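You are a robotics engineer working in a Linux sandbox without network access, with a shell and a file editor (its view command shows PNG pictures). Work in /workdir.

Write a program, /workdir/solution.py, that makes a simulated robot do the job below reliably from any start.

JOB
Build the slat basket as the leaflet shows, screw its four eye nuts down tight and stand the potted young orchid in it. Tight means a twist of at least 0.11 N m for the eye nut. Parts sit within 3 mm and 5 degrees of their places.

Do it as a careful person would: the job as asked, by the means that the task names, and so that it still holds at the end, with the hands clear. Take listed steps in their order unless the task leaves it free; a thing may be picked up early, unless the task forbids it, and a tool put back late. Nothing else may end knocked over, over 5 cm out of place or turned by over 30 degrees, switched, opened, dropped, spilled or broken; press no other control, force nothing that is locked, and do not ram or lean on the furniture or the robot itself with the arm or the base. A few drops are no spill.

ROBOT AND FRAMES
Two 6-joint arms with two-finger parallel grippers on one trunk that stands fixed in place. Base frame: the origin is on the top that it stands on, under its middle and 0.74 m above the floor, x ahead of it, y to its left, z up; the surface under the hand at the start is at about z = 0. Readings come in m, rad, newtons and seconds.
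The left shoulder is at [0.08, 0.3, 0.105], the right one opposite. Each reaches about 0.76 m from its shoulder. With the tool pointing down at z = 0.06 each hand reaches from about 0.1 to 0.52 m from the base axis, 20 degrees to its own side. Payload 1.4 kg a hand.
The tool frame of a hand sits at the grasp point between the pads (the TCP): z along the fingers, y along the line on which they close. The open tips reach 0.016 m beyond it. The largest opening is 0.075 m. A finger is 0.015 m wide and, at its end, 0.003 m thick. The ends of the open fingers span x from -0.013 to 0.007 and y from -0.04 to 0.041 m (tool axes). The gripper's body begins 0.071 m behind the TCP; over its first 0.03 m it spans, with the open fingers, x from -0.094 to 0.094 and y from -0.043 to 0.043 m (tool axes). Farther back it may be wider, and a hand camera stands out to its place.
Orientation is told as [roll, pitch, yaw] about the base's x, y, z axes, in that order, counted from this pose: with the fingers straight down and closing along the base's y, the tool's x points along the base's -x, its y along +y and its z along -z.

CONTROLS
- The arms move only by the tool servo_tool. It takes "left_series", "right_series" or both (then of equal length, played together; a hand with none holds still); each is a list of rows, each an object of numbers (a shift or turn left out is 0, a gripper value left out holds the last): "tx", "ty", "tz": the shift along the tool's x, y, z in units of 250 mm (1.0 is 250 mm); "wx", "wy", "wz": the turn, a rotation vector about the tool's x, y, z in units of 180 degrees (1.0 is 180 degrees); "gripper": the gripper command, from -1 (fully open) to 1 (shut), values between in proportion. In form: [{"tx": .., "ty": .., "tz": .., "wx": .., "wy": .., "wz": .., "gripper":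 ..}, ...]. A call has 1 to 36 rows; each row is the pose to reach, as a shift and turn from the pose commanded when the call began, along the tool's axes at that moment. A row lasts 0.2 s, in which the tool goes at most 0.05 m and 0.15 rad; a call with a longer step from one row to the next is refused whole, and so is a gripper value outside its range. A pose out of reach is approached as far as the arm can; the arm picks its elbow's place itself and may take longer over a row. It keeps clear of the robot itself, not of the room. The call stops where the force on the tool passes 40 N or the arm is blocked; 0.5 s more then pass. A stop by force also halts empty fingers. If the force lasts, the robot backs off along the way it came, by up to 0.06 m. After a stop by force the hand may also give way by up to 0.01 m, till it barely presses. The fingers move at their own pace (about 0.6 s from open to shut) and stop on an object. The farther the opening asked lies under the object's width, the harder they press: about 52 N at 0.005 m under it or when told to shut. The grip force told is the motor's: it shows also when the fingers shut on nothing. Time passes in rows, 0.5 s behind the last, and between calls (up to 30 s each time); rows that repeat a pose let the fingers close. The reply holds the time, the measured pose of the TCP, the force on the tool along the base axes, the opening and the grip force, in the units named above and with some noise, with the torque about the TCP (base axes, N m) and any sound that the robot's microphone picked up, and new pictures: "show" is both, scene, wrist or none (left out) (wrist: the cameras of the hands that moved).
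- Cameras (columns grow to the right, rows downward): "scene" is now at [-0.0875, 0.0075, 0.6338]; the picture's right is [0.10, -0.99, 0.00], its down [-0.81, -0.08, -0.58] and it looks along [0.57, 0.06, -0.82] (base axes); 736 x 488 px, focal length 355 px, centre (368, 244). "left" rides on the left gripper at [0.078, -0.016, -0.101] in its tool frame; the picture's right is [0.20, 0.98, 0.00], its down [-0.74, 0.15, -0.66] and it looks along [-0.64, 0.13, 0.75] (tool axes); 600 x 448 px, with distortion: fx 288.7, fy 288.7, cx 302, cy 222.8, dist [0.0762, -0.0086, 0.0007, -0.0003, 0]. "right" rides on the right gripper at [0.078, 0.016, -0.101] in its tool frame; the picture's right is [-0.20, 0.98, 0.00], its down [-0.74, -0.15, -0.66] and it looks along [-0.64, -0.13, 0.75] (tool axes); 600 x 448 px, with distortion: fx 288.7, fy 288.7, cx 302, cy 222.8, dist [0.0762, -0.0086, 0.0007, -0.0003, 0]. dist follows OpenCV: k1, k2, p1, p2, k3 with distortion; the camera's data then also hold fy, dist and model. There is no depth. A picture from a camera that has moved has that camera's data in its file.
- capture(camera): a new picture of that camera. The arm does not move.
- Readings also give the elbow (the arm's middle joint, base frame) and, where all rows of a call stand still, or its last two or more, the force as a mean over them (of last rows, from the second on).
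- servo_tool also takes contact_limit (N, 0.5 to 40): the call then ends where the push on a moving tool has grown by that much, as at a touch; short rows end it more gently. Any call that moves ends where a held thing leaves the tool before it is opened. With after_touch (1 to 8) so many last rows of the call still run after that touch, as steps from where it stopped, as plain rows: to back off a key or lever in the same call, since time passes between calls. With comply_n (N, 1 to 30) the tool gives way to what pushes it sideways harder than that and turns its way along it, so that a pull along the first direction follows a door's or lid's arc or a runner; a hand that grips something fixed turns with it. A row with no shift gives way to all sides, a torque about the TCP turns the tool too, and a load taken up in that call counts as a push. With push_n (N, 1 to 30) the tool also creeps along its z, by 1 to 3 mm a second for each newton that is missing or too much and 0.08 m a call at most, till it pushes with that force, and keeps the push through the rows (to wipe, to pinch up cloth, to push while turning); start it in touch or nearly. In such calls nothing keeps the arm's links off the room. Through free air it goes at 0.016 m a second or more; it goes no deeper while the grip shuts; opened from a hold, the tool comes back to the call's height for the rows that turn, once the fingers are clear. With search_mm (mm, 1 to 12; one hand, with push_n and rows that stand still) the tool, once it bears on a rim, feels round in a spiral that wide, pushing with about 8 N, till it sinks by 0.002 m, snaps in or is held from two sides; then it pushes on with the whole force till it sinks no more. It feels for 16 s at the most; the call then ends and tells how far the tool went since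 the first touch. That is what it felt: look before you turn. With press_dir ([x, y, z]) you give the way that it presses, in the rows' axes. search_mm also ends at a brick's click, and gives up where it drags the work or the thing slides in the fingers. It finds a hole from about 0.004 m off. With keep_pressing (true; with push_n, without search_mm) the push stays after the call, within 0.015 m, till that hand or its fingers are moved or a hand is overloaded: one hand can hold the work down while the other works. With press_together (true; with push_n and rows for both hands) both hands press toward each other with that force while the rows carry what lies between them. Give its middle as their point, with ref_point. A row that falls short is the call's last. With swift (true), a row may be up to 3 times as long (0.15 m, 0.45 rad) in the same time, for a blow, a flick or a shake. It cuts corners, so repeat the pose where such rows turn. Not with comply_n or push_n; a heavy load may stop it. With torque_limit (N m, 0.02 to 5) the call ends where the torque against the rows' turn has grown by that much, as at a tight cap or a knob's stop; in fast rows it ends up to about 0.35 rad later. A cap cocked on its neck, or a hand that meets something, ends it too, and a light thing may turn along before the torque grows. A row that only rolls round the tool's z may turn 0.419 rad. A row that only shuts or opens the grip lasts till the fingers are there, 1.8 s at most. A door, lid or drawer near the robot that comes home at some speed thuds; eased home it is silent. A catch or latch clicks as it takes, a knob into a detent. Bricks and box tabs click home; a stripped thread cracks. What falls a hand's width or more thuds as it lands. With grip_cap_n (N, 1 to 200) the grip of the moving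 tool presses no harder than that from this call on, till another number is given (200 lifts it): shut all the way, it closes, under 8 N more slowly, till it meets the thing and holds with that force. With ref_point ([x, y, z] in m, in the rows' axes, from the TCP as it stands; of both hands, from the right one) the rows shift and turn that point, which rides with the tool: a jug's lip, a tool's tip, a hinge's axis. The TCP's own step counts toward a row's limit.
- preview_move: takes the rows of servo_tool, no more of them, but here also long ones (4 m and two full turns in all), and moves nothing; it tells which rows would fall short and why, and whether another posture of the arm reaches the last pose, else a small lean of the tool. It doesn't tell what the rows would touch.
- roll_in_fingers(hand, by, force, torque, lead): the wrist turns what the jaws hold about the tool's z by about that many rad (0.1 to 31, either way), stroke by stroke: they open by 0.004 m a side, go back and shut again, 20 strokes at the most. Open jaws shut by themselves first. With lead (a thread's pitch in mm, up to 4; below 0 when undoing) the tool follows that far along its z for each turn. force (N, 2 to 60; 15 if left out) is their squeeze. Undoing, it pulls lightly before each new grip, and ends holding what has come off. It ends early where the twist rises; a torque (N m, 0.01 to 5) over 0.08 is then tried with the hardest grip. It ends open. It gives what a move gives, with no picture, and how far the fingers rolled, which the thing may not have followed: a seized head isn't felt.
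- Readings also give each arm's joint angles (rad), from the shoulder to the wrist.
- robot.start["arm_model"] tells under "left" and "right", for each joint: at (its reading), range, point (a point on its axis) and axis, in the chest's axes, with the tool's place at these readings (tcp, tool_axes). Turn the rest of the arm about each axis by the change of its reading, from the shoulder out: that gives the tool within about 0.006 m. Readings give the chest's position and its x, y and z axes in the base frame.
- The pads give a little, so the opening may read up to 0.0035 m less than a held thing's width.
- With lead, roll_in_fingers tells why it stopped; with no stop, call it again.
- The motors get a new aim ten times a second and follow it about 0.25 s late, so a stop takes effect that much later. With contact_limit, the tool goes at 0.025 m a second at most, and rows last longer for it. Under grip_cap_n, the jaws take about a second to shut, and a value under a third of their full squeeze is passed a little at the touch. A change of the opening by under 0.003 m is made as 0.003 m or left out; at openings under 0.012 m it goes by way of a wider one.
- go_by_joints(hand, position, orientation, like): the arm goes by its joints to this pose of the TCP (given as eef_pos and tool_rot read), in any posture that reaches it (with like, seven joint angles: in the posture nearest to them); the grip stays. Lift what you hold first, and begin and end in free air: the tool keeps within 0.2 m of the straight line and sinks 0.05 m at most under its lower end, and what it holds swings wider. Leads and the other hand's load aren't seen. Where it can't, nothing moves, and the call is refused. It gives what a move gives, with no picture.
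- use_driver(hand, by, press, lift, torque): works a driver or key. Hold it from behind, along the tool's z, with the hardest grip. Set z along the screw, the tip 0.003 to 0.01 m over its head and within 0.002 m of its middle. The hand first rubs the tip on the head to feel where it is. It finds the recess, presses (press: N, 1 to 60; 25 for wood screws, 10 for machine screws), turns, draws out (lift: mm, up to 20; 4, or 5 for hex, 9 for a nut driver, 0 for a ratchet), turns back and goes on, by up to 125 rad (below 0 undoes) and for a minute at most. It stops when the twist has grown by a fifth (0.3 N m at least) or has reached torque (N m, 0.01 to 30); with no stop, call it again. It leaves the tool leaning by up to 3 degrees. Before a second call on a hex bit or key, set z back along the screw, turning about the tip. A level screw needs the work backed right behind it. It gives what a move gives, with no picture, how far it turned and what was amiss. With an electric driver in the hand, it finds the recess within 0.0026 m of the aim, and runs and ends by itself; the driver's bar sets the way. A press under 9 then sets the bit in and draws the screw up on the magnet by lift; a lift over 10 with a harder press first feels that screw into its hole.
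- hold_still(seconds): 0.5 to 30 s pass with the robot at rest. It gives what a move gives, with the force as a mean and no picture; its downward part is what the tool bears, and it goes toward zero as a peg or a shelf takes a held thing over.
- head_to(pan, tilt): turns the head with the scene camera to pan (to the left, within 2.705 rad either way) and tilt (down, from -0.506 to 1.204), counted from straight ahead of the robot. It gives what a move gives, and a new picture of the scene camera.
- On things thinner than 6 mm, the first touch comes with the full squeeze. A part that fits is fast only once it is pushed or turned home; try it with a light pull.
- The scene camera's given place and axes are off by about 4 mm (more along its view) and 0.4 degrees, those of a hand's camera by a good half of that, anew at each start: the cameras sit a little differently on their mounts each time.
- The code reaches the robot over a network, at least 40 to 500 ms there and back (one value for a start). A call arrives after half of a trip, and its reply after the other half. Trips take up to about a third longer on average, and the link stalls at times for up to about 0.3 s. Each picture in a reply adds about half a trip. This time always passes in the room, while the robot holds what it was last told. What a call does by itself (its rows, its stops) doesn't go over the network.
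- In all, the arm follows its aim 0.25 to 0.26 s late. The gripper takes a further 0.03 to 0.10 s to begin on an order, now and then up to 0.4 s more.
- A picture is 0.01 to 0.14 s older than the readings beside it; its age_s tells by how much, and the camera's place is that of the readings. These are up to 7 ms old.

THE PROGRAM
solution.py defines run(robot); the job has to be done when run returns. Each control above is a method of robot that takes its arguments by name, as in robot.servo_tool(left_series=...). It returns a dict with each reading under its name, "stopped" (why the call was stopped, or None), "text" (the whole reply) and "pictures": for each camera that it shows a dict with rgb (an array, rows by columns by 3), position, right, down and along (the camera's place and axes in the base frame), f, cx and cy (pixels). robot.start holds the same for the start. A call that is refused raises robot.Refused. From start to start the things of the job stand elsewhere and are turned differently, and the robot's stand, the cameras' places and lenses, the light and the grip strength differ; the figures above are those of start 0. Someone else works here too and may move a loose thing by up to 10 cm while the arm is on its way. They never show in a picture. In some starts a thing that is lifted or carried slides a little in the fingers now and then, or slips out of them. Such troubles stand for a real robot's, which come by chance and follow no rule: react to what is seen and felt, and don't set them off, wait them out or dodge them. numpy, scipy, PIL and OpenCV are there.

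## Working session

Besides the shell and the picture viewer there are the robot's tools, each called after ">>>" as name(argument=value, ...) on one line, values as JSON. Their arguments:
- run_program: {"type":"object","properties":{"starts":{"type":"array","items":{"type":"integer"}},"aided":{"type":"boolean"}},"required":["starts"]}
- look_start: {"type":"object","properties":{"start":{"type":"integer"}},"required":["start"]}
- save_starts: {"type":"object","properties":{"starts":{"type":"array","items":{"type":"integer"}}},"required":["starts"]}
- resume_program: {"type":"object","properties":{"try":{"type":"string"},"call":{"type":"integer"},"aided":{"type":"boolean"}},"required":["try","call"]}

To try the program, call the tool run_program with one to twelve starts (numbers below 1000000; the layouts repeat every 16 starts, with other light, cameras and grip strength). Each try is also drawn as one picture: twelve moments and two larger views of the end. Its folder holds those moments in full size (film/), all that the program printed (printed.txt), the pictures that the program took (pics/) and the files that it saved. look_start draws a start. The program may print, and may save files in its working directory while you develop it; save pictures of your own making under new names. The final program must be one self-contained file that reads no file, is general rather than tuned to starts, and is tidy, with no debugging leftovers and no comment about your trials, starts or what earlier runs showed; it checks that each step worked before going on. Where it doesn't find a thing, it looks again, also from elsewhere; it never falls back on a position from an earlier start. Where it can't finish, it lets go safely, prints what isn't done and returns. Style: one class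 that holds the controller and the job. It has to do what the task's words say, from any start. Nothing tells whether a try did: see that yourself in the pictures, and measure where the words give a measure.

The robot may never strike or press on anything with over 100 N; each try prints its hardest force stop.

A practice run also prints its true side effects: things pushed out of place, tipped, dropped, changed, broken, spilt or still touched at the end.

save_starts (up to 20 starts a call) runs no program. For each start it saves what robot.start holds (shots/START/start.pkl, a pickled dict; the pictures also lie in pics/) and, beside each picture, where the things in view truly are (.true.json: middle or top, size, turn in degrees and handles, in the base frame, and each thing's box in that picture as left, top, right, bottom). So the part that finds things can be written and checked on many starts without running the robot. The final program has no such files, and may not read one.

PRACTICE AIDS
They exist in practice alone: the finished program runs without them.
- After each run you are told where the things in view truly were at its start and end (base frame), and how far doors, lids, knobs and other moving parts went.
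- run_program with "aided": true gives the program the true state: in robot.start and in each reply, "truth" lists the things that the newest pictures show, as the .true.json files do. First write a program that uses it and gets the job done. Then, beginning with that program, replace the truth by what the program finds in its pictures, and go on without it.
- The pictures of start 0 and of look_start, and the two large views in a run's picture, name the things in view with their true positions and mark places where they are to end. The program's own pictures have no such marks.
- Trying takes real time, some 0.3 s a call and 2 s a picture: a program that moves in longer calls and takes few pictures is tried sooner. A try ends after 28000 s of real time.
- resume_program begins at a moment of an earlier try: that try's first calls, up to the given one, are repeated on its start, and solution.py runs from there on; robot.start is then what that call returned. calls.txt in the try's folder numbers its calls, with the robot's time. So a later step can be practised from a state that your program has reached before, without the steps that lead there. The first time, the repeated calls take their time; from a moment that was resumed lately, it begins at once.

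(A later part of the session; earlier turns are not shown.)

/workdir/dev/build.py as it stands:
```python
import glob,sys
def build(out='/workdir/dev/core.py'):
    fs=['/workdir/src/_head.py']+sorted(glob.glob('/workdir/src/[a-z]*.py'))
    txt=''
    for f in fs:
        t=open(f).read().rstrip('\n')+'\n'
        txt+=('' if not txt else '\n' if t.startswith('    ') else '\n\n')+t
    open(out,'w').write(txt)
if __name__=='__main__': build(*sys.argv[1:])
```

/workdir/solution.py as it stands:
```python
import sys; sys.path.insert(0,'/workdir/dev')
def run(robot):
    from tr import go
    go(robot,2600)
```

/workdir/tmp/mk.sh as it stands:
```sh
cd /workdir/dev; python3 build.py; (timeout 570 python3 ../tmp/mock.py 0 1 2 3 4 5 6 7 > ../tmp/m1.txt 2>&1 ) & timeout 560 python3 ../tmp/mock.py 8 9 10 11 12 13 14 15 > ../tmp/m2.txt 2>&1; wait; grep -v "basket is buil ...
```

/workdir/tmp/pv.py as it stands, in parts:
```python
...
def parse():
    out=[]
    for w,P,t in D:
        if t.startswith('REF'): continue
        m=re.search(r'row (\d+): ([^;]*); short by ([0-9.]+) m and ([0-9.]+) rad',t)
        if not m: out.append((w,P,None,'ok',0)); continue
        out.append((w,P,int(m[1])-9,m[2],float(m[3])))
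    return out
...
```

```bash
cd /workdir && python3 dev/build.py && python3 dev/build.py solution.py && wc -l solution.py && tail -30 solution.py && python3 -c "import ast;ast.parse(open('solution.py').read())" && (timeout 500 bash tmp/mk.sh | tail -20)
```

```text
1871 solution.py

    def attempt(self, action, *arguments):
        """Do something, and tell whether it went well."""
        try:
            action(*arguments)
        except (Setback, self.robot.Refused, ValueError, cv2.error) as trouble:
            print(f'Setback: {trouble}.')
            return False
        return True

    def undone(self):
        """What is left to do, in words."""
        return [f'{count} x {kind} to put in' for kind, count in self.unused.items() if count] + [
            'a nut to screw tight'] * self.basket.loose

    def build(self):
        """Take step after step, and look round anew after each setback."""
        well = False
        while self.undone() and self.idle < PATIENCE:
            before = self.sited, self.undone()
            well = (well or self.attempt(self.empty_hands) and self.attempt(self.survey)) and self.attempt(*self.next_step())
            self.idle = self.idle + 1 if before == (self.sited, self.undone()) else 0
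        if not any(self.attempt(self.finish) for _ in range(3)):
            for hand in HANDS:
                self.attempt(self.set_opening, hand, WIDEST)
        print(f"Not done: {', '.join(self.undone())}." if self.undone() else 'The basket is built and the orchid stands in it.')


def run(robot):
    BasketBuilder(robot).build()
0 cpu 35 sim 556 calls 281 pics 104 site(0.23,0.12,0;8.9s) R:p8.0*v L:n~14.0*v L:n~14.9*v
1 cpu 25 sim 505 calls 262 pics 98 site(0.20,0.09,105;8.8s) L:n~11.5v L:n~16.3*v
2 cpu 31 sim 577 calls 290 pics 107 site(0.22,-0.09,75;6.3s)
3 cpu 29 sim 534 calls 266 pics 101 site(0.22,-0.09,75;7.5s) L:n6.5v
Setback: there is no free way to a pose.
FAIL
4 cpu 21 sim 242 calls 124 pics 48 site(0.22,-0.03,90;6.5s) R:p6.4
5 cpu 26 sim 551 calls 282 pics 104 site(0.20,-0.09,60;5.3s) R:p9.0*v
6 cpu 40 sim 606 calls 297 pics 107 site(0.25,0.12,0;7.8s) R:p6.3v R:p7.4*v R:n~9.1v R:n~15.1*v
7 cpu 32 sim 619 calls 313 pics 113 site(0.28,0.12,135;4.5s) R:p6.2v R:p6.3*v
8 cpu 31 sim 560 calls 278 pics 104 site(0.22,-0.06,60;9.0s) L:n~9.4v
9 cpu 34 sim 642 calls 321 pics 116 site(0.23,-0.12,75;5.7s) L:d6.9v L:d7.0v
10 cpu 26 sim 547 calls 280 pics 104 site(0.22,-0.09,60;6.2s) L:n~14.3*v R:n~16.2*v
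11 cpu 32 sim 546 calls 283 pics 104 site(0.25,-0.03,105;6.2s) L:d9.2*v R:n~14.1*v
12 cpu 31 sim 599 calls 292 pics 107 site(0.22,0.06,120;7.7s)
13 cpu 32 sim 571 calls 293 pics 107 site(0.22,-0.03,90;6.3s) L:d7.0*v L:n~10.5v
14 cpu 36 sim 613 calls 299 pics 110 site(0.22,0.06,120;9.1s) R:n~14.6*v
15 cpu 29 sim 565 calls 271 pics 101 site(0.25,-0.03,15;7.2s) L:n~14.2*v
```

```bash
cd /workdir && cat tmp/mk.sh && ls src && diff -r tmp/src_045 src | head -220
```

```text
cd /workdir/dev; python3 build.py; (timeout 570 python3 ../tmp/mock.py 0 1 2 3 4 5 6 7 > ../tmp/m1.txt 2>&1 ) & timeout 560 python3 ../tmp/mock.py 8 9 10 11 12 13 14 15 > ../tmp/m2.txt 2>&1; wait; grep -v "basket is built" ../tmp/m1.txt ../tmp/m2.txt -h | uniq | sed -E 's/ v\([^)]*\)/v/g; s/ [LR]:[a-z][0-4]\.[0-9]v?//g; s/ [LR]:n~(6|7|12|13)\.[0-9]\*?v//g; s/ CROWD6@[0-9/]*v?//g' | cut -c1-320
_head.py
a_geometry.py
a_kit.py
b_vision.py
m_arm.py
n_world.py
o_plan.py
p_job.py
diff -r tmp/src_045/a_geometry.py src/a_geometry.py
108c108
<     """Tool pose and the places of shoulder, elbow, forearm's end and wrist."""
---
>     """Tool pose and the places of shoulder, elbow, forearm's end, wrist and the motor that stands out from it."""
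115,117c115,118
<     rotation = (swing @ about(1, pitch[..., 2] - np.pi) @ about(0, angles[..., 4])
<                 @ about(2, angles[..., 5]) @ DOWN)
<     return frame(rotation, points[-1] + rotation @ arm.tool), np.stack(points, axis=-2)
---
>     wrist = swing @ about(1, pitch[..., 2] - np.pi)
>     rotation = wrist @ about(0, angles[..., 4]) @ about(2, angles[..., 5]) @ DOWN
>     motor = points[-1] + 0.055 * wrist[..., :, 0]
>     return frame(rotation, points[-1] + rotation @ arm.tool), np.stack([*points, motor], axis=-2)
149a151,157
> 
> 
> def as_rows(start, poses):
>     """The rows of a call that lead from a pose through these."""
>     steps = inv(start) @ np.array(poses)
>     values = np.c_[steps[:, :3, 3] / 0.25, rotvec(steps[:, :3, :3]) / np.pi].round(7)
>     return [dict(zip(('tx', 'ty', 'tz', 'wx', 'wy', 'wz'), row)) for row in values.tolist()]
diff -r tmp/src_045/a_kit.py src/a_kit.py
112,113c112,114
<     by_an_end = joined(*(across((-25, 0, 20, 42), (0, -15, 15), along) for along in (-0.042, 0.042)), extra=2)
<     awkward = joined(across((-25, 30, 42), (0, -8, 8, -15, 15)), by_an_end)
---
>     by_an_end = [joined(across((-25, 0, 20, 42), (0, -15, 15), side * along), extra=extra)
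>                  for along, extra in ((0.042, 2), (0.057, 4)) for side in (-1, 1)]
>     awkward = joined(across((-25, 30, 42), (0, -8, 8, -15, 15)), *by_an_end)
diff -r tmp/src_045/m_arm.py src/m_arm.py
108,113c108,112
<             part, rows = poses[begin:begin + 36], []
<             for number, step in enumerate(inv(arm.aim) @ np.array(part), begin):
<                 values = np.r_[step[:3, 3] / 0.25, rotvec(step[:3, :3]) / np.pi].round(7)
<                 rows.append(dict(zip(('tx', 'ty', 'tz', 'wx', 'wy', 'wz'), values.tolist())))
<                 if opening is not None and number >= after:
<                     rows[-1]['gripper'] = float(np.clip(1 - 2 * opening / WIDEST, -1, 1))
---
>             part = poses[begin:begin + 36]
>             rows = as_rows(arm.aim, part)
>             if opening is not None:
>                 for row in rows[max(after - begin, 0):]:
>                     row['gripper'] = float(np.clip(1 - 2 * opening / WIDEST, -1, 1))
126a126,129
> 
>     def motor_poses(self, hand, angles):
>         """The tool's poses as the motors read them when the joints are at these angles."""
>         return list(forward(self.arms[hand], self.motor_angles(hand, angles))[0])
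diff -r tmp/src_045/o_plan.py src/o_plan.py
23c23
<         links = (joints[:, 1:, None] + 0.045 * BALL[8:]).reshape(len(angles), 18, 3)
---
>         links = (joints[:, 1:, None] + 0.045 * BALL[BALL[:, 2] < 0]).reshape(len(angles), 20, 3)
121c121,122
<         """The hand, thing and grip that cost least. If all are hemmed in, a neighbour of theirs is chosen."""
---
>         """The hand, thing and grip that cost least, of those that the robot's own body leaves room for.
>         If all are hemmed in, a neighbour of theirs is chosen."""
124,127c125,131
<             costs = np.array([self.best_grip(thing) for thing in group]).reshape(-1, 3)
<             if costs[:, 0].min(initial=np.inf) < BLOCKED:
<                 best = costs[:, 0].argmin()
<                 return HANDS[int(costs[best, 1])], group[best], int(costs[best, 2])
---
>             costs = [self.grip_costs(thing.form, thing.pose[None], self.field(self.things(but=thing)))[:, 0] for thing in group]
>             options = sorted((cost + extra, spare, number, side, grip) for number, table in enumerate(costs)
>                              for (side, grip), cost in np.ndenumerate(table) if cost < BLOCKED
>                              for extra, spare in ((0, 0.012), (10, 0.003)))
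>             for _, spare, number, side, grip in options[:120]:
>                 if self.clears_body(HANDS[side], group[number].pose @ group[number].form.grips[grip], spare):
>                     return HANDS[side], group[number], grip
132,134c136,145
<     def best_grip(self, thing):
<         costs = self.grip_costs(thing.form, thing.pose[None], self.field(self.things(but=thing)))[:, 0]
<         return costs.min(), *np.unravel_index(costs.argmin(), costs.shape)
---
>     def clears_body(self, hand, pose, spare):
>         """Ask the robot whether a hand can come down to a pose, and go this far to all sides of it,
>         without meeting its body."""
>         arm = self.arms[hand]
>         self.park(HANDS[hand == HANDS[0]])
>         down = self.ladder(hand, pose)[1][4::-1]
>         around = inverse(arm, frame(EYE, spare * about(2, np.arange(6) * np.pi / 3)[:, :, 0]) @ pose)[0]
>         angles = np.vstack([np.linspace(self.angles(hand), PARKED, 6)[1:], np.linspace(PARKED, down[0], 8)[1:-1], down, around])
>         reply = self.call('preview_move', **{hand + '_series': as_rows(arm.aim, self.motor_poses(hand, angles))})
>         return "robot's body" not in reply['text']
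diff -r tmp/src_045/p_job.py src/p_job.py
203c203
<             self.glide(hand, raised(self.tool(hand), ROD_TOP + 0.005 - misses[:, 2].min()), 0.2)
---
>             self.glide(hand, raised(self.tool(hand), max(ROD_TOP + 0.005 - misses[:, 2].min(), 0.006)), 0.2)
238c238
<         if abs(found[2, 3] - STACK_TOP) < 0.007:
---
>         if abs(found[2, 3] - STACK_TOP) < 0.011:
256c256
<             return list(forward(arm, self.motor_angles(hand, inverse(arm, tools)[0]))[0])
---
>             return self.motor_poses(hand, inverse(arm, tools)[0])
```

```bash
cd /workdir && cat src/o_plan.py
```

```text
    # ------------------------------------------------------------ finding room

    def field(self, things=None, table=0.0, extra=()):
        """Height maps of the fixtures, the robot's feet and these things, grown by each of the margins."""
        heights = np.maximum(self.fixtures, np.float32(table))
        for x, top in ((0, 0.12), (-0.03, 0.22), (-0.06, 0.6)):  # the head's column leans back
            stamp(heights, 0.055 * BALL + (x, 0, top))
        for arm in self.arms.values():
            stamp(heights, arm.foot + 0.055 * BALL + 0.1 * UP)
            stamp(heights, arm.foot + np.sign(BALL) * [0.035, 0.1, 0.003])
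        things = self.things() if things is None else things
        for shape, pose in [*((thing.shape, thing.pose) for thing in things), *extra]:
            for piece in shape.pieces:
                stamp(heights, place(pose, piece))
        return [cv2.dilate(heights + np.float32(margin) * (heights > 0), disc(margin)) for margin in MARGINS]

    def crowding(self, hand, angles, opening, field, load=None):
        """The cost of how near hand, arm and load come to other things in these postures."""
        tool, joints = forward(self.arms[hand], angles)
        carried = [PALM] + [(FINGER_EDGES + [0, opening / 2, 0]) * [1, side, 1] for side in (-1, 1)]
        if load:
            carried.append(place(load.held, np.vstack(load.shape.pieces)))
        links = (joints[:, 1:, None] + 0.045 * BALL[BALL[:, 2] < 0]).reshape(len(angles), 20, 3)
        return closeness(np.concatenate([place(tool, np.vstack(carried)), links], axis=1), field)

    def rate(self, hand, poses, opening=0.0, field=None, spare=0.0):
        """The cost of tool poses: for being near the arm's limits, the other arm's foot or a pose that has
        failed, for folding, stretching or swinging the arm far, and for being crowded. It is infinite out
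        of reach, or within the angle that the joints are to have to spare."""
        arm = self.arms[hand]
        angles, margins = inverse(arm, poses)
        reached = margins > spare + max(0.05 - 0.01 * self.idle, 0.005)
        own, other = (apart(poses, frame(EYE, arm.foot * [1, side, 1])) for side in (1, -1))
        excess = np.stack([angles[..., 2] - 2.35, abs(angles[..., 0]) - 1.6, own - 0.45, 0.17 - other], axis=-1)
        costs = np.where(reached, 0.08 / np.maximum(margins, 0.05) + np.maximum(excess, 0) @ [15, 5, 10, 250], np.inf)
        for failed in arm.shunned:
            costs += 4 * (norm((poses - failed) * [1, 1, 1, 6], axis=(-2, -1)) < 0.45)
        if field is not None:
            costs[reached] += self.crowding(hand, angles[reached], opening, field)
        return costs

    def ladder(self, hand, pose):
        """Heights and joint angles of steps up from a pose, with the tool leaned outward and drawn in or
        out no more than its reach demands."""
        arm = self.arms[hand]
        outward = unit((pose[:3, 3] - arm.base) * [1, 1, 0])
        lean, draw = (values.ravel() for values in np.meshgrid(np.arange(0, 1, 0.04), np.arange(-0.15, 0.3, 0.01)))
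        heights, rungs = [pose[2, 3]], [inverse(arm, pose)[0]]
        for lift in np.arange(0.02, 0.3 - pose[2, 3], 0.02):
            steps = np.c_[np.outer(lean, np.cross(outward, UP)), lift * UP - np.outer(draw, outward)]
            angles, margins = inverse(arm, nudge(pose, steps))
            costs = np.where(margins > 0.03, lean + 6 * abs(draw), np.inf)
            if np.isfinite(costs.min()):
                heights.append(pose[2, 3] + lift)
                rungs.append(angles[costs.argmin()])
        return np.array(heights), np.array(rungs)

    def travel(self, hand, goal, opening=None, look=False):
        """Go to a pose, or with None to the parking posture, as low as whatever stands in between allows."""
        arm, field, ways = self.arms[hand], self.field(table=0.001), []

        def crowding(angles):
            return self.crowding(hand, angles, max(self.opening(hand), opening or 0), field, arm.load)

        if goal is not None:
            self.park(HANDS[hand == HANDS[0]])
        ladders = self.ladder(hand, self.tool(hand)), (np.ones(1), PARKED[None]) if goal is None else self.ladder(hand, goal)
        for height in np.arange(0.04, 0.32, 0.02):
            up, down = (rungs[:np.searchsorted(heights, height) + 1] for heights, rungs in ladders)
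            across = crowding(np.linspace(up[-1], down[-1], 40))
            leaving, nearing = ((costs - np.minimum.accumulate(costs)).max() for costs in map(crowding, (up, down)))
            ways.append((across.max() + 4 * across.mean() + leaving + nearing + 2 * height, leaving, up[1:], down[::-1]))
        cost, leaving, up, down = min(ways, key=lambda way: way[0])
        if goal is not None and cost - leaving > BLOCKED and self.idle < PATIENCE / 2:
            arm.shunned.append(goal)
            raise Setback('there is no free way to a pose')
        rows = self.rows_along(hand, np.vstack([up, down]), np.r_[[0.7] * len(up), 1, [0.7] * (len(down) - 1)], arm.aim)
        arm.parked = False
        self.arrive(hand, rows + rows[-1:] * look, opening=opening, after=len(rows) // 2, look=look)
        arm.parked = goal is None

    def park(self, hand):
        if not self.arms[hand].parked:
            self.travel(hand, None)

    # ------------------------------------------------------------ choosing

    def ways(self, kind):
        """The places that a thing of this kind can take next, and for each the poses that it has to pass."""
        if kind == 'floor':
            return [None, None], np.array([self.site @ flat(0, 0, flip, [0, 0.03]) for flip in (0, np.pi)])
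        places, poses = zip(*ways_in(kind, self.basket.seats, self.basket.nuts))
        return places, self.site @ np.array(poses)

    def way_costs(self, hand, holds, poses, opening, field):
        """The cost of each way for each hold."""
        return self.rate(hand, poses @ inv(holds)[:, None, None], opening, field).mean(2)

    def picking_costs(self, hand, form, poses, field):
        """By pose and grip: the cost of getting the hand round a thing, and of not seeing it from above it."""
        tools = poses[:, None] @ form.grips
        hovers = raised(tools, form.hovers[0])
        middles, eyes = place(poses, [form.middle]), (hovers @ self.arms[hand].mount)[..., :3, 3]
        unseen = 6 * screened(middles, eyes, field[0]) + 3 * screened(middles, eyes, field[1] - 0.007)
        return form.costs + self.rate(hand, tools, form.opening, field) + self.rate(hand, hovers) / 2 + unseen

    def grip_costs(self, form, poses, field):
        """By hand, pose and grip: the cost of picking a thing up there, and of getting it to its place from that hold."""
        costs, beside = [], self.field([part for part in self.parts if part.form is not form])
        for hand in HANDS:
            after = np.where(form.fit, 0.0, DETOUR)
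            if form.becomes:
                after += DETOUR
            else:
                way = self.way_costs(hand, form.holds[form.fit], self.ways(form.kind)[1], form.width + 0.012, beside)
                after[form.fit] = np.minimum(way.min(1), DETOUR)
            costs.append(after + 0.3 * self.arms[hand].parked + self.picking_costs(hand, form, poses, field))
        return np.array(costs)

    def choose_grip(self, things):
        """The hand, thing and grip that cost least, of those that the robot's own body leaves room for.
        If all are hemmed in, a neighbour of theirs is chosen."""
        neighbours = [part for part in self.parts if 0 < min(apart(part.pose, thing.pose) for thing in things) < 0.16]
        for group in (things, neighbours):
            costs = [self.grip_costs(thing.form, thing.pose[None], self.field(self.things(but=thing)))[:, 0] for thing in group]
            options = sorted((cost + extra, spare, number, side, grip) for number, table in enumerate(costs)
                             for (side, grip), cost in np.ndenumerate(table) if cost < BLOCKED
                             for extra, spare in ((0, 0.012), (10, 0.003)))
            for _, spare, number, side, grip in options[:120]:
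                if self.clears_body(HANDS[side], group[number].pose @ group[number].form.grips[grip], spare):
                    return HANDS[side], group[number], grip
        for thing in things:
            self.dismiss(thing)
        raise Setback(f'there is no way to grip the {things[0].form.kind}')

    def clears_body(self, hand, pose, spare):
        """Ask the robot whether a hand can come down to a pose, and go this far to all sides of it,
        without meeting its body."""
        arm = self.arms[hand]
        self.park(HANDS[hand == HANDS[0]])
        down = self.ladder(hand, pose)[1][4::-1]
        around = inverse(arm, frame(EYE, spare * about(2, np.arange(6) * np.pi / 3)[:, :, 0]) @ pose)[0]
        angles = np.vstack([np.linspace(self.angles(hand), PARKED, 6)[1:], np.linspace(PARKED, down[0], 8)[1:-1], down, around])
        reply = self.call('preview_move', **{hand + '_series': as_rows(arm.aim, self.motor_poses(hand, angles))})
        return "robot's body" not in reply['text']

    def choose_way(self, hand, kind):
        """The place that the load is to take and its pose there (in the site's frame); None if it
        isn't of this kind, or if the hand can't get it there from this hold."""
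        load = self.arms[hand].load
        if load.form.kind != kind or load.form.becomes or not load.form.fit[load.grip]:
            return None
        places, poses = self.ways(load.form.kind)
        costs = self.way_costs(hand, load.held[None], poses, load.form.width + 0.012, self.field(self.parts))[0]
        return (places[costs.argmin()], inv(self.site) @ poses[costs.argmin(), 0]) if costs.min() < 2 * DETOUR else None

    def choose_spot(self, hand):
        """A clear spot for the load from which it is easy to go on: the form it will rest in, its
        foot, and its pose as it is let go."""
        load, rng = self.arms[hand].load, np.random.default_rng(0)
        tipped = load.form.becomes and load.form.fit[load.grip]
        form, releases = (load.form.becomes, load.form.release) if tipped else (load.form, load.form.rest[None])
        field = self.field(extra=[(BUILT, self.site)])
        feet = flat(*rng.uniform((0.05, -0.55, 0), (0.55, 0.55, 2 * np.pi), (4000, 3)).T)
        costs = 2 * closeness(place(feet @ form.rest, np.vstack(form.shape.pieces)), field)
        costs += np.where(apart(feet, load.pose) < 0.12, 3, apart(feet, self.tool(hand)))
        costs += 12 * (apart(feet, self.site) < 1.1 * form.berth) + 2 * (apart(feet, flat(0, 0)) < 0.22)
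        costs += 2.5 * (apart(np.linspace(self.tool(hand), feet, 8)[2:], self.site).min(0) < 0.1)  # not across the basket
        feet, costs = feet[costs < 12], costs[costs < 12]
        tools = raised(feet[:, None] @ releases @ inv(load.held), 0.003)
        putting = self.rate(hand, tools, load.form.opening, field) + self.rate(hand, raised(tools, 0.03)) / 2
        costs += putting.min(1)
        few = np.argsort(costs + rng.uniform(0, 3, len(costs)))[:200]
        costs = costs[few] + self.grip_costs(form, feet[few] @ form.rest, field).min((0, 2))
        if not costs.min(initial=np.inf) < BLOCKED + DETOUR:
            raise Setback(f'there is no room for the {form.kind}')
        best = few[costs.argmin()]
        return form, feet[best], feet[best] @ releases[putting[best].argmin()]

    def in_the_way(self, site):
        """The parts that lie where the basket would stand, or where the hands need room, or that its walls
        would make hard to grip."""
        fields = self.field([], extra=[(BUILT, site)]), self.field([])

        def hindrance(part):
            form, points = part.form, place(inv(site) @ part.pose, np.vstack(part.shape.pieces))
            walled, free = (min((self.picking_costs(hand, form, part.pose[None], field) + DETOUR * ~form.fit).min() for hand in HANDS)
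                            for field in fields)
            under = (abs(points[:, :2]).max(1) < LENGTH / 2 + 0.022).any()
            return under or apart(part.pose, site) < form.berth or walled > free + DETOUR + 1

        return [part for part in self.parts if apart(part.pose, site) < 0.3 and hindrance(part)]

    def choose_site(self):
        """Where to build: there the arms reach all seats and rods well, and little has to be moved."""
        x, y, yaw = (values.ravel() for values in np.meshgrid(
            np.arange(0.2, 0.29, 0.015), np.arange(-0.12, 0.13, 0.03), np.arange(0, np.pi, np.pi / 12)))
        sites, field = np.concatenate([self.basket.pose[None], flat(x, y, yaw)]), self.field([])
        costs = np.r_[0, np.full(len(x), 3.0)] + closeness(place(sites, np.vstack(FLOOR.shape.pieces)), field)
        costs += sum(3 * (apart(sites, part.pose) < part.form.berth) + 1.5 * (apart(sites, part.pose) < 0.11) for part in self.parts)
        for kind, (form, *_) in reversed(FORMS.items()):
            ways, holds = ways_in(kind, [], []), form.holds[form.fit & (form.costs < 0.2)]
            holds = holds[np.unique(holds[:, :3, 2].round(2), axis=0, return_index=True)[1]]
            for spot in {spot for spot, _ in ways}:
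                poses = np.array([poses for where, poses in ways if where == spot][::1 + (len(ways) > 20)])
                tools = sites[:, None, None, None] @ (poses @ inv(holds)[:, None, None])
                each = np.array([self.rate(hand, tools, form.width, field, 0.05).mean(3).min((1, 2)) for hand in HANDS])
                costs += np.minimum(each.min(0), 20) + 0.25 * np.minimum(each.max(0), 3)
                sites, costs = sites[costs < costs.min() + 10], costs[costs < costs.min() + 10]
        return sites[min(np.argsort(costs)[:20], key=lambda best: costs[best] + len(self.in_the_way(sites[best])))]
```

```bash
cd /workdir && cat src/p_job.py
```

```text
    # ------------------------------------------------------------ picking up and putting down

    def take(self, hand, thing, grip):
        """Grip a thing and lift it a little. False if it doesn't lie as it was thought to."""
        form = thing.form
        hold, side, yaw = form.grips[grip], 0.009, 0.1
        self.travel(hand, raised(thing.pose @ hold, form.hovers[0]), form.opening, look=True)
        for hover in form.hovers[1:] + form.hovers[-1:] * 3:
            view, expected = self.look(hand), thing.pose
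            fit = self.sight(view, thing, side, yaw)
            if not fit:
                hidden = form.kind == 'nut' and self.share_in_view(view, thing) < 0.5
                if hidden and self.idle % 2:  # other grips have shown no more of it
                    break
                self.arms[hand].shunned.append(thing.pose @ hold)
                if not hidden:
                    self.find_again(view, thing)
                return False
            thing.pose, side, yaw = fit.pose, 0.002, 0.03
            if self.turned_over(view, thing) or apart(fit.pose, expected) > 0.03:
                return False
            miss = offset(self.tool(hand), raised(thing.pose @ hold, hover))
            if norm(miss[3:]) < 0.01 and norm(miss[:3]) < 0.15:
                break
            self.move(hand, raised(thing.pose @ hold, hover), look=True)
        self.grasp(hand, thing, grip)
        self.move(hand, raised(thing.pose @ hold, min(form.hovers[0], 0.035)), look=True)
        self.sight_load(self.look(hand))
        return True

    def grasp(self, hand, thing, grip):
        """From just above a thing, grip it."""
        arm, form = self.arms[hand], thing.form
        goal = thing.pose @ form.grips[grip]
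        self.move(hand, raised(goal, 0.013))
        self.settle(hand, raised(goal, 0.013), 0.0012, 2)
        gap = self.lower(hand, goal, 0.003, 0.05, 3) if form.touch else self.lower(hand, goal, 0, 0.12, 8)
        if gap > (0.006 if form.touch else 0.004):
            arm.shunned.append(goal)
            raise Setback(f'the fingers met something at the {form.kind}')
        self.set_opening(hand, 0, grip_cap_n=form.squeeze)
        if form.width < 0.009 < self.opening(hand):  # the fingers have caught a nut's collar
            self.set_opening(hand, form.opening)
            self.glide(hand, raised(self.tool(hand), 0.004), 0.12)
            self.set_opening(hand, 0)
            thing.pose = raised(thing.pose, 0.004)
        self.forget(thing)
        arm.load, thing.grip, lying = thing, grip, inv(self.tool(hand)) @ thing.pose
        thing.held = thing.taken = gripped(form, lying)
        thing.play = np.hypot(form.play, offset(thing.taken, lying) * [0.4, 0, 0.4, 0, 0, 0])  # it may square up only in part
        self.check_load(hand)

    def turned_over(self, view, thing):
        """Whether a nut's outline or a slat's holes show that it rests in another form than was
        thought; it is then noted so."""
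        kind, foot, form = thing.form.kind, grounded(thing.pose @ inv(thing.form.rest)), thing.form
        if kind == 'nut':
            found = identify(view, FORMS[kind], foot)
            if found.merit > SURE:
                form, foot = found.form, found.pose @ inv(found.form.rest)
        elif 'slat' in kind and holes_show(view, thing.pose) is not None:
            form = FORMS[kind][int(holes_show(view, thing.pose) < 0.35)]
        if form is thing.form:
            return False
        thing.form, thing.pose = form, foot @ form.rest
        return True

    def find_again(self, view, thing):
        """Look for a part, which isn't where it was expected, in the rest of the hand's view."""
        count = len(self.parts)
        if thing is not self.basket:
            self.forget(thing)
            self.hide_robot(view)
            self.find_parts(view)
        self.dismiss(thing)
        if thing is self.basket or len(self.parts) < count:
            raise Setback(f'the {thing.form.kind} is not where it was seen')

    def pick_up(self, choices):
        """Take up the easiest of the things that a function lists, and tell with which hand."""
        for _ in range(6):
            if not choices():
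                raise Setback('a part is not to be found')
            hand, thing, grip = self.choose_grip(choices())
            if not self.arms[hand].calibrated:
                self.calibrate(hand)
            elif self.take(hand, thing, grip):
                return hand
        raise Setback('a part could not be picked up')

    def lay(self, hand, pose):
        """Set the load down on the table in this pose and let it go."""
        load = self.arms[hand].load
        self.travel(hand, raised(pose @ inv(load.held), 0.03), look=True)
        self.sight_load(self.look(hand))
        goal = pose @ inv(load.held)
        self.move(hand, raised(goal, 0.017))
        if self.lower(hand, goal, 0.008, 0.05, 3) > 0.012 + 0.002 * self.idle:
            self.arms[hand].shunned.append(goal)
            raise Setback(f'something lies under the {load.form.kind}')
        self.let_go(hand, load.form.opening)

    def let_go(self, hand, opening):
        self.check_load(hand)
        self.set_opening(hand, opening)
        self.arms[hand].load = None

    def put_down(self, hand):
        """Put the load where it is out of the way and easy to go on with."""
        part = self.arms[hand].load
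        form, foot, release = self.choose_spot(hand)
        self.lay(hand, release)
        part.form, part.pose = form, foot @ form.rest
        if part is not self.basket:
            self.parts.append(part)

    # ------------------------------------------------------------ the steps of the job

    def set_up_floor(self):
        """Clear a site that both arms reach and stand the basket's floor on it."""
        basket = self.basket
        if self.site is None:
            self.chosen_site = self.choose_site()
        turned = abs(wrap(yaw_of(self.site) - yaw_of(basket.pose), np.pi))
        if self.in_the_way(self.site):
            self.put_down(self.pick_up(lambda: self.in_the_way(self.site)))
        elif apart(self.site, basket.pose) < 0.012 and turned < 0.15:
            self.sited = True
        else:
            hand = self.pick_up(lambda: [basket])
            way = self.choose_way(hand, 'floor')
            if not way:
                return self.put_down(hand)
            self.lay(hand, self.site @ way[1])
            basket.pose = self.site @ way[1]
            for arm in self.arms.values():
                arm.calibrated = False
            self.calibrate(hand)

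    def add(self, kind):
        """Bring a part into the basket, or a step nearer to that."""
        def choices():
            hindrances = self.in_the_way(self.site) if 'slat' in kind and self.idle < PATIENCE / 3 else []
            return hindrances or [part for part in self.parts if part.form.kind == kind]

        hand = self.pick_up(choices)
        way = self.choose_way(hand, kind)
        if not way:
            return self.put_down(hand)
        {'nut': self.mount_nut, 'orchid': self.stand_orchid}.get(kind, self.thread_slat)(hand, *way)

    def note(self, kind, count=1):
        """Note that the basket has gained a part, or lost one."""
        self.unused[kind] -= count
        self.basket.shape = basket_shape(self.basket.seats, self.basket.nuts)

    def sight_basket(self, view, doubt):
        """The basket's pose as a hand's view shows it, likely within this distance of its known one."""
        fit = self.sight(view, self.basket, doubt, 10 * doubt)
        if not fit or merit(fit) < LIKELY + 0.2:
            fit = max(filter(None, (fit, self.sight(view, self.basket, 0.015, 0.2))), key=merit, default=None)
        if not fit:
            raise Setback('the basket is not where it was seen')
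        self.basket.pose = grounded(fit.pose)
        return fit.pose

    def compare(self, hand, doubt=0.002):
        """Find the load and the basket in the hand's view. Tells the basket's pose as seen, and the load's in its frame."""
        view = self.look(hand)
        self.sight_load(view)
        basket = self.sight_basket(view, doubt)
        return basket, inv(basket) @ view.tool @ self.arms[hand].load.held

    def bring_over(self, hand, pose, within=0.002):
        """Carry the load to a pose in the basket's frame, and tell the basket's pose as seen from there."""
        load = self.arms[hand].load
        self.travel(hand, self.basket.pose @ raised(pose, 0.004) @ inv(load.held), look=True)
        for doubt in (0.006, 0.002, 0.002):
            basket, found = self.compare(hand, doubt)
            miss = offset(found, pose)
            if norm(miss[3:5]) < within and norm(miss[:3]) < 0.03:
                break
            self.move(hand, basket @ pose @ inv(load.held), look=True)
        return basket

    def onto_rods(self, hand, pose, holes, entered, tries):
        """Lower the load, which has holes in its underside, onto the rods' tips until they have entered
        to under a height. Its pose (in the basket's frame) has these holes on the table. Each new try
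        makes up for the misses so far and goes a little to another side. Tells the basket's pose, or
        None if they don't enter."""
        arm, bias = self.arms[hand], np.zeros(2)
        basket = self.bring_over(hand, raised(pose, ROD_TOP + 0.007))
        for attempt in range(tries):
            aside = bias + 0.0006 * np.sqrt(max(attempt - 1, 0)) * about(2, 2.4 * attempt)[:2, 0]
            goal = basket @ flat(*aside) @ pose @ inv(arm.load.held)
            self.settle(hand, raised(goal, ROD_TOP + 0.003), 0.0005, 3)
            self.press(hand, raised(goal, ROD_TOP - 0.009))
            basket, found = self.compare(hand)
            misses = place(found, holes) - place(pose, holes)
            if misses[:, 2].max() < entered and norm(misses[:, :2], axis=1).max() < 0.0025:
                return basket
            bias = np.clip((bias + aside - misses[:, :2].mean(0)) / 2, -0.002, 0.002)
            self.glide(hand, raised(self.tool(hand), max(ROD_TOP + 0.005 - misses[:, 2].min(), 0.006)), 0.2)
        return None

    def thread_slat(self, hand, seat, pose):
        """Slide the held slat down two rods into its seat."""
        load, holes = self.arms[hand].load, np.array([(-SPAN, 0, -LAYER), (SPAN, 0, -LAYER)]) / 2
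        basket = self.onto_rods(hand, raised(pose, LAYER / 2 - pose[2, 3]), holes, ROD_TOP - 0.004, 8)
        if basket is None:
            raise Setback('the slat does not go onto the rods')
        gap = self.lower(hand, basket @ pose @ inv(load.held), 0, 0.2, 10)
        if gap > 0.004:
            raise Setback('the slat sticks on the rods')
        self.let_go(hand, 0.03)
        self.basket.seats.append(seat)
        self.note(load.form.kind)

    def mount_nut(self, hand, rod, pose):
        """Set the held nut on a rod's tip and screw it down."""
        pose = grounded(pose)
        for _ in range(3):
            self.gauge(hand, flat(-0.018 * np.sign(pose[0, 3]), 0, 0, STACK_TOP) @ pose)
            if self.onto_rods(hand, pose, np.zeros((1, 3)), ROD_TOP - 0.001, 3) is not None:
                self.basket.nuts.append(rod)
                self.note('nut')
                return self.screw(hand, 0.0)
        raise Setback('the nut does not go onto its rod')

    def gauge(self, hand, pose):
        """Stand the held nut on a top slat. A picture tells only on which ray it lies; its height there tells where."""
        arm, nut = self.arms[hand], self.arms[hand].load
        basket = self.bring_over(hand, raised(pose, 0.014), 0.004)
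        self.press(hand, basket @ raised(pose, -0.008) @ inv(nut.held))
        basket, found = self.compare(hand)
        eye = place(found @ inv(nut.held), arm.mount[:3, 3])
        ray = found[:3, 3] - eye
        if abs(found[2, 3] - STACK_TOP) < 0.011:
            nut.held = nut.taken = nut.held @ inv(found) @ frame(found[:3, :3], eye + ray * (STACK_TOP - eye[2]) / ray[2])
        self.glide(hand, raised(self.tool(hand), 0.014), 0.2)

    def screw(self, hand, angle):
        """Turn the held nut, which is this far into a half turn, down until it is tight. While it turns
        the hand bears on it, slanting toward the basket's middle, or the basket would turn along."""
        arm, nut = self.arms[hand], self.arms[hand].load
        axis = self.tool(hand) @ nut.held
        axis = flat(*axis[:2, 3], yaw_of(axis) + angle, axis[2, 3])
        wanted = PUSH * (UP - 0.15 * unit((self.basket.pose - axis)[:3, 3] * [1, 1, 0]))
        sinks = np.array([-0.005 * UP, 0 * UP])  # of the aim: a fixed part, and one that turns with the hand
        arm.load, self.basket.loose, stops = None, True, 0

        def sweep(end, step=1.0, sunk=False):
            angles = np.linspace(angle, end, 2 + int(abs(end - angle) / step))
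            shifts = frame(EYE, sunk * (sinks[0] + about(2, -angles) @ sinks[1]))
            tools = shifts @ axis @ flat(0, 0, -angles) @ inv(nut.held)
            return self.motor_poses(hand, inverse(arm, tools)[0])

        def bear(end, step=1.0, **limit):
            """Turn on to an angle with the aim sunk, and learn from the force how to sink it. Tells the twist."""
            nonlocal angle
            rows = sweep(end, step, True)
            if self.servo(hand, [arm.aim] + rows + rows[-1:], 0, swift=True, **limit):
                angle, miss = end, np.clip((self.reply[hand + '_force'] - wanted) / STIFFNESS, -0.003, 0.003) / 2
                sinks[:] = np.clip(sinks + [miss, about(2, angle) @ miss], (-0.005, -0.005, -0.011), 0.005)
            else:
                angle += wrap(yaw_of(axis) - yaw_of(self.tool(hand) @ nut.held) - angle)
                sinks[:] *= 1 if self.twisted() else 0.7
            if abs(self.opening(hand) - nut.form.width) > 0.002:
                raise Setback('the fingers missed the eye of the nut')
            return self.reply[hand + '_wrist_torque'][2]

        def lean():
            for _ in range(3):
                bear(angle)
                if norm(self.reply[hand + '_force'] - wanted) < 0.25 * PUSH:
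                    return

        def wring():
            """Turn on in small steps. Tells the twist that is reached, as a mean of two readings."""
            lean()
            twists = [bear(angle + 0.11, 0.04)]
            while len(twists) < 2 or len(twists) < 4 and np.mean(twists[-2:]) < TIGHT:
                twists.append(bear(angle + 0.11, 0.04))
            return np.mean(sorted(twists)[-2:])

        for _ in range(24):
            lean()
            bear(np.pi, 0.25, torque_limit=SEATED)
            stops = stops + 1 if self.twisted() else 0
            tight = stops > 0 and wring() > SEATED / stops
            if tight or angle > np.pi - 0.3:
                self.servo(hand, sweep(angle) + ([] if tight else sweep(angle - np.pi, 0.42)), 0.038, after=1, swift=True)
                angle -= np.pi
            if tight:
                self.basket.loose = False
                return self.survey()  # the basket may have turned along
        raise Setback('the nut does not come tight')

    def twisted(self):
        """Whether the last move was ended by its limit on the torque."""
        return 'torque' in (self.reply['stopped'] or '')

    def resume_nut(self):
        """Grip the last nut, which was let go before it was tight, and go on screwing it down."""
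        basket, form = self.basket, FORMS['nut'][0]
        ways = np.array([poses for _, poses in ways_in('nut', [], set(range(4)) - {basket.nuts[-1]})])
        costs = [self.way_costs(hand, form.holds[:1], basket.pose @ ways, 0.038, self.field(self.parts))[0] for hand in HANDS]
        side, way = np.unravel_index(np.argmin(costs), np.shape(costs))
        hand, start = HANDS[side], raised(ways[way, 1], -0.005)
        self.calibrate(hand)
        self.travel(hand, raised(basket.pose @ start @ form.grips[0], 0.03), 0.038, look=True)
        view = self.look(hand)
        start = self.sight_basket(view, 0.006) @ start
        fits = [locate(view, form.shape, start @ flat(0, 0, -angle), spread(0.02, 0.15, 0.001, 0.002))
                for angle in np.arange(12) * np.pi / 12]
        fit = max(filter(None, fits), key=merit, default=None)
        if not fit or merit(fit) < (SURE + LIKELY) / 2:
            basket.nuts, basket.loose = basket.nuts[:-1], False
            self.note('nut', -1)
            raise Setback('the nut has come off its rod')
        angle = (yaw_of(start) - yaw_of(fit.pose)) % np.pi
        pose = flat(*fit.pose[:2, 3], yaw_of(start) - angle, fit.pose[2, 3])
        self.grasp(hand, SimpleNamespace(form=form, shape=form.shape, pose=pose), 0)
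        self.screw(hand, angle)

    def stand_orchid(self, hand, _, pose):
        """Lower the held pot onto the middle of the basket's floor. It counts as a loose part until it is seen there."""
        pot = self.arms[hand].load
        goal = self.bring_over(hand, raised(pose, 0.1)) @ pose @ inv(pot.held)
        for _ in range(5):
            self.move(hand, raised(goal, 0.008))
            self.settle(hand, raised(goal, 0.006), 0.0005, 3)
            if self.lower(hand, goal, 0.005, 0.04, 3) > 0.006:
                raise Setback('something lies under the orchid')
            misses = self.off_middle(self.look(hand), pot)
            if not misses or norm(misses[0]) < 0.0011:
                break
            goal = flat(*-0.7 * misses[0]) @ goal
        self.let_go(hand, 0.068)
        pot.pose = raised(grounded(self.tool(hand) @ pot.held), FLOOR_TOP)
        self.parts.append(pot)
        misses = []
        for height in (0.03, 0.045, 0.06):
            self.move(hand, raised(goal, height), look=True)
            misses += self.off_middle(self.look(hand), pot)
        if misses and norm(np.median(misses, axis=0)) < 0.0018 + 0.0003 * self.idle:
            self.note('orchid')

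    def off_middle(self, view, pot):
        """How far from the middle of the basket's floor the pot stands, in a list that is empty if the view doesn't tell."""
        basket = self.sight(view, self.basket, 0.002, 0.02)
        fit = basket and locate(view, pot.shape, basket.pose @ flat(0, 0, 0, FLOOR_TOP), spread(0.004, 0.001, 0.003, 0.0005),
                                [(self.basket.shape, basket.pose)])
        return [(fit.pose - basket.pose @ flat(0, 0, 0, FLOOR_TOP))[:2, 3]] if fit else []

    # ------------------------------------------------------------ the whole job

    def next_step(self):
        """What has to be done next, as a method with its arguments."""
        if not self.sited:
            return self.set_up_floor,
        if self.basket.loose:
            return self.resume_nut,
        if len(self.basket.seats) < 8:
            return self.add, layer_kind(len(self.basket.seats) // 2)
        return self.add, 'nut' if self.unused['nut'] else 'orchid'

    def empty_hands(self):
        for hand, arm in self.arms.items():
            if arm.load:
                self.put_down(hand)
            elif self.opening(hand) < FLOOR.opening:
                self.set_opening(hand, FLOOR.opening)

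    def finish(self):
        """Let go of everything and take the arms out of the way."""
        self.empty_hands()
        for hand in HANDS:
            self.park(hand)

    def attempt(self, action, *arguments):
        """Do something, and tell whether it went well."""
        try:
            action(*arguments)
        except (Setback, self.robot.Refused, ValueError, cv2.error) as trouble:
            print(f'Setback: {trouble}.')
            return False
        return True

    def undone(self):
        """What is left to do, in words."""
        return [f'{count} x {kind} to put in' for kind, count in self.unused.items() if count] + [
            'a nut to screw tight'] * self.basket.loose

    def build(self):
        """Take step after step, and look round anew after each setback."""
        well = False
        while self.undone() and self.idle < PATIENCE:
            before = self.sited, self.undone()
            well = (well or self.attempt(self.empty_hands) and self.attempt(self.survey)) and self.attempt(*self.next_step())
            self.idle = self.idle + 1 if before == (self.sited, self.undone()) else 0
        if not any(self.attempt(self.finish) for _ in range(3)):
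            for hand in HANDS:
                self.attempt(self.set_opening, hand, WIDEST)
        print(f"Not done: {', '.join(self.undone())}." if self.undone() else 'The basket is built and the orchid stands in it.')


def run(robot):
    BasketBuilder(robot).build()
```

```bash
cd /workdir && cat tmp/mock.py; grep -n "BALL" src/*.py
```

```text
import sys; sys.path.insert(0,'/workdir/tmp')
from det import *
from dbg import load
import core
class R:
    class Refused(Exception): pass
class M(BasketBuilder):
    t=0; calls=0; pics=0; verbose=False
    def __init__(s,n):
        d=sorted(glob.glob('/workdir/runs/0[23]?_start%d'%(n+16)))[0]; r=Fake(d,n+16); r.Refused=R.Refused
        s.cmd={}; s.w={h:0.075 for h in HANDS}; s.pic=load([f for f in sorted(glob.glob(d+'/pics/*_scene.png')) if '/000' not in f][0]); s.logs=[]; s.worst=0
        super().__init__(r); s.cmd={h:s.arms[h].aim for h in HANDS}; s.n=n
    def read_pose(s,h): return s.cmd[h] if h in s.cmd else super().read_pose(h)
    def opening(s,h): return s.arms[h].load.form.width if s.arms[h].load else s.w[h]
    def call(s,control,**kw):
        s.calls+=1; s.pics+=kw.get('show')=='wrist'
        if control=='preview_move': return {'text':''}
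        if control=='head_to': return {'pictures':{'scene':s.pic}}
        for h in HANDS:
            if h+'_series' in kw:
                last=np.eye(4); rows=kw[h+'_series']; assert len(rows)<=36
                for r in rows:
                    T=frame(turn(np.pi*np.array([r['wx'],r['wy'],r['wz']])),0.25*np.array([r['tx'],r['ty'],r['tz']])); e=offset(last,T); last=T
                    k=3 if kw.get('swift') else 1
                    assert norm(e[3:])<=0.05*k and norm(e[:3])<=(0.419 if 'push_n' in kw else 0.15*k),(e,kw.keys())
                    m=inverse(s.arms[h],s.cmd[h]@T)[1]
                    if m<0.0: s.logs.append('LIMIT%.2f'%m)
                    if 'gripper' in r: s.w[h]=(1-r['gripper'])*0.0375
                s.cmd[h]=s.cmd[h]@T; s.t+=0.2*len(rows)+0.8
        tight='push_n' in kw and 'torque_limit' not in kw
        s.strokes=getattr(s,'strokes',0)+('torque_limit' in kw)
        s.reply={'stopped':'x' if 'torque_limit' in kw and s.strokes%13==0 else None,'text':'','left_wrist_torque':[0,0,0.3*tight],'right_wrist_torque':[0,0,0.3*tight]}; return s.reply
    def look(s,h): return SimpleNamespace(hand=h,tool=s.tool(h))
    def sight(s,v,thing,*a): return SimpleNamespace(pose=thing.pose,edges=1,colour=1)
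    def sight_load(s,v): return True
    def learn_errors(s,v,f): s.arms[v.hand].sightings.append(0)
    def search(s,view):
        for t in truth(s.n):
            k=next((k for k in COUNTS if k in t["name"]),None)
            if k and s.missing(k) and all(norm(p.pose[:2,3]-t["centre"][:2])>0.035 for p in s.parts): f=FORMS[k][int(k=='nut')]; s.parts.append(SimpleNamespace(form=f,shape=f.shape,pose=flat(*t["centre"][:2],np.radians(t["yaw"]))@f.rest)); s.logs.append("found "+k)
    def survey(s):
        f='/workdir/tmp/surv%d.pkl'%s.n
        if s.basket.pose is not None: raise RuntimeError('second survey '+' '.join(s.logs))
        if os.path.exists(f):
            for h in HANDS: s.park(h)
            s.basket.pose,P,s.fixtures=pickle.load(open(f,'rb')); s.parts=[SimpleNamespace(form=FORMS[k][i],shape=FORMS[k][i].shape,pose=p) for k,i,p in P]
        else:
            super().survey(); pickle.dump((s.basket.pose,[(p.form.kind,[f is p.form for f in FORMS[p.form.kind]].index(True),p.pose) for p in s.parts],s.fixtures),open(f,'wb'))
        for k in COUNTS:
            if s.missing(k): s.logs.append('missing '+k)
    def arrive(s,h,rows,**kw):
        if 'after' in kw and s.basket.pose is not None:
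            a=inverse(s.arms[h],np.array(rows))[0]; c=s.crowding(h,a,s.opening(h),s.field(),s.arms[h].load)
            if c[2:].max(initial=0)>6: s.logs.append('CROWD%.0f@%d/%d'%(c[2:].max(),c[2:].argmax()+2,len(c))); s.verbose and print(h,[(tuple((r[:3,3]*1000).round().astype(int).tolist()),int(k)) for r,k in zip(rows,c)],[(p.form.kind,(p.pose[:2,3]*1000).round()) for p in s.things()])
        super().arrive(h,rows,**kw)
    def choose_grip(s,things):
        h,t,g=super().choose_grip(things); c=s.grip_costs(t.form,t.pose[None],s.field(s.things(but=t)))[HANDS.index(h),0,g]
        if s.arms[h].calibrated: s.logs.append('%s:%s%s%.1f'%(h[0].upper(),t.form.kind[0],'~' if t.form.becomes else '',c)+('' if t.form.fit[g] else '*'))
        return h,t,g
    def put_down(s,h):
        p=s.arms[h].load; super().put_down(h); s.logs.append('v(%.2f,%.2f)'%tuple(p.pose[:2,3]))
    def choose_site(s):
        t0=time.time(); S=super().choose_site(); s.logs.append('site(%.2f,%.2f,%.0f;%.1fs)'%(*S[:2,3],np.degrees(yaw_of(S)),time.time()-t0)); return S
    def onto_rods(s,h,pose,holes,entered,tries): return super().onto_rods(h,pose,holes,0.09,tries)
    def turned_over(s,v,t): return False
    def screw(s,h,a): s.arms[h].load=None; s.w[h]=0.038
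    def stand_orchid(s,*a):
        old=core.locate; core.locate=lambda v,sh,g,*a:SimpleNamespace(pose=g)
        try: super().stand_orchid(*a)
        finally: core.locate=old
if __name__=='__main__':
  for n in map(int,sys.argv[1:]):
    t0=time.time(); s=M(n)
    try: s.build()
    except RuntimeError as e: print('FAIL')
    print(n,'cpu %.0f sim %.0f calls %d pics %d'%(time.time()-t0,s.t,s.calls,s.pics),' '.join(s.logs))
src/_head.py:24:BALL = np.array(list(itertools.product((-0.7, 0.7), repeat=3)) + [*EYE, *-EYE])
src/n_world.py:26:        cover(view, np.vstack([end + 0.04 * BALL for end in np.array([(0, 0, 0), (-0.1, 0, 0.35)])]), 2)
src/n_world.py:28:            cover(view, np.vstack([arm.foot + z * UP + 0.048 * BALL for z in (0, 0.095)]), 2)
src/n_world.py:32:                    cover(view, np.vstack([end + 0.045 * BALL for end in ends]), 2)
src/o_plan.py:7:            stamp(heights, 0.055 * BALL + (x, 0, top))
src/o_plan.py:9:            stamp(heights, arm.foot + 0.055 * BALL + 0.1 * UP)
src/o_plan.py:10:            stamp(heights, arm.foot + np.sign(BALL) * [0.035, 0.1, 0.003])
src/o_plan.py:23:        links = (joints[:, 1:, None] + 0.045 * BALL[BALL[:, 2] < 0]).reshape(len(angles), 20, 3)
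```

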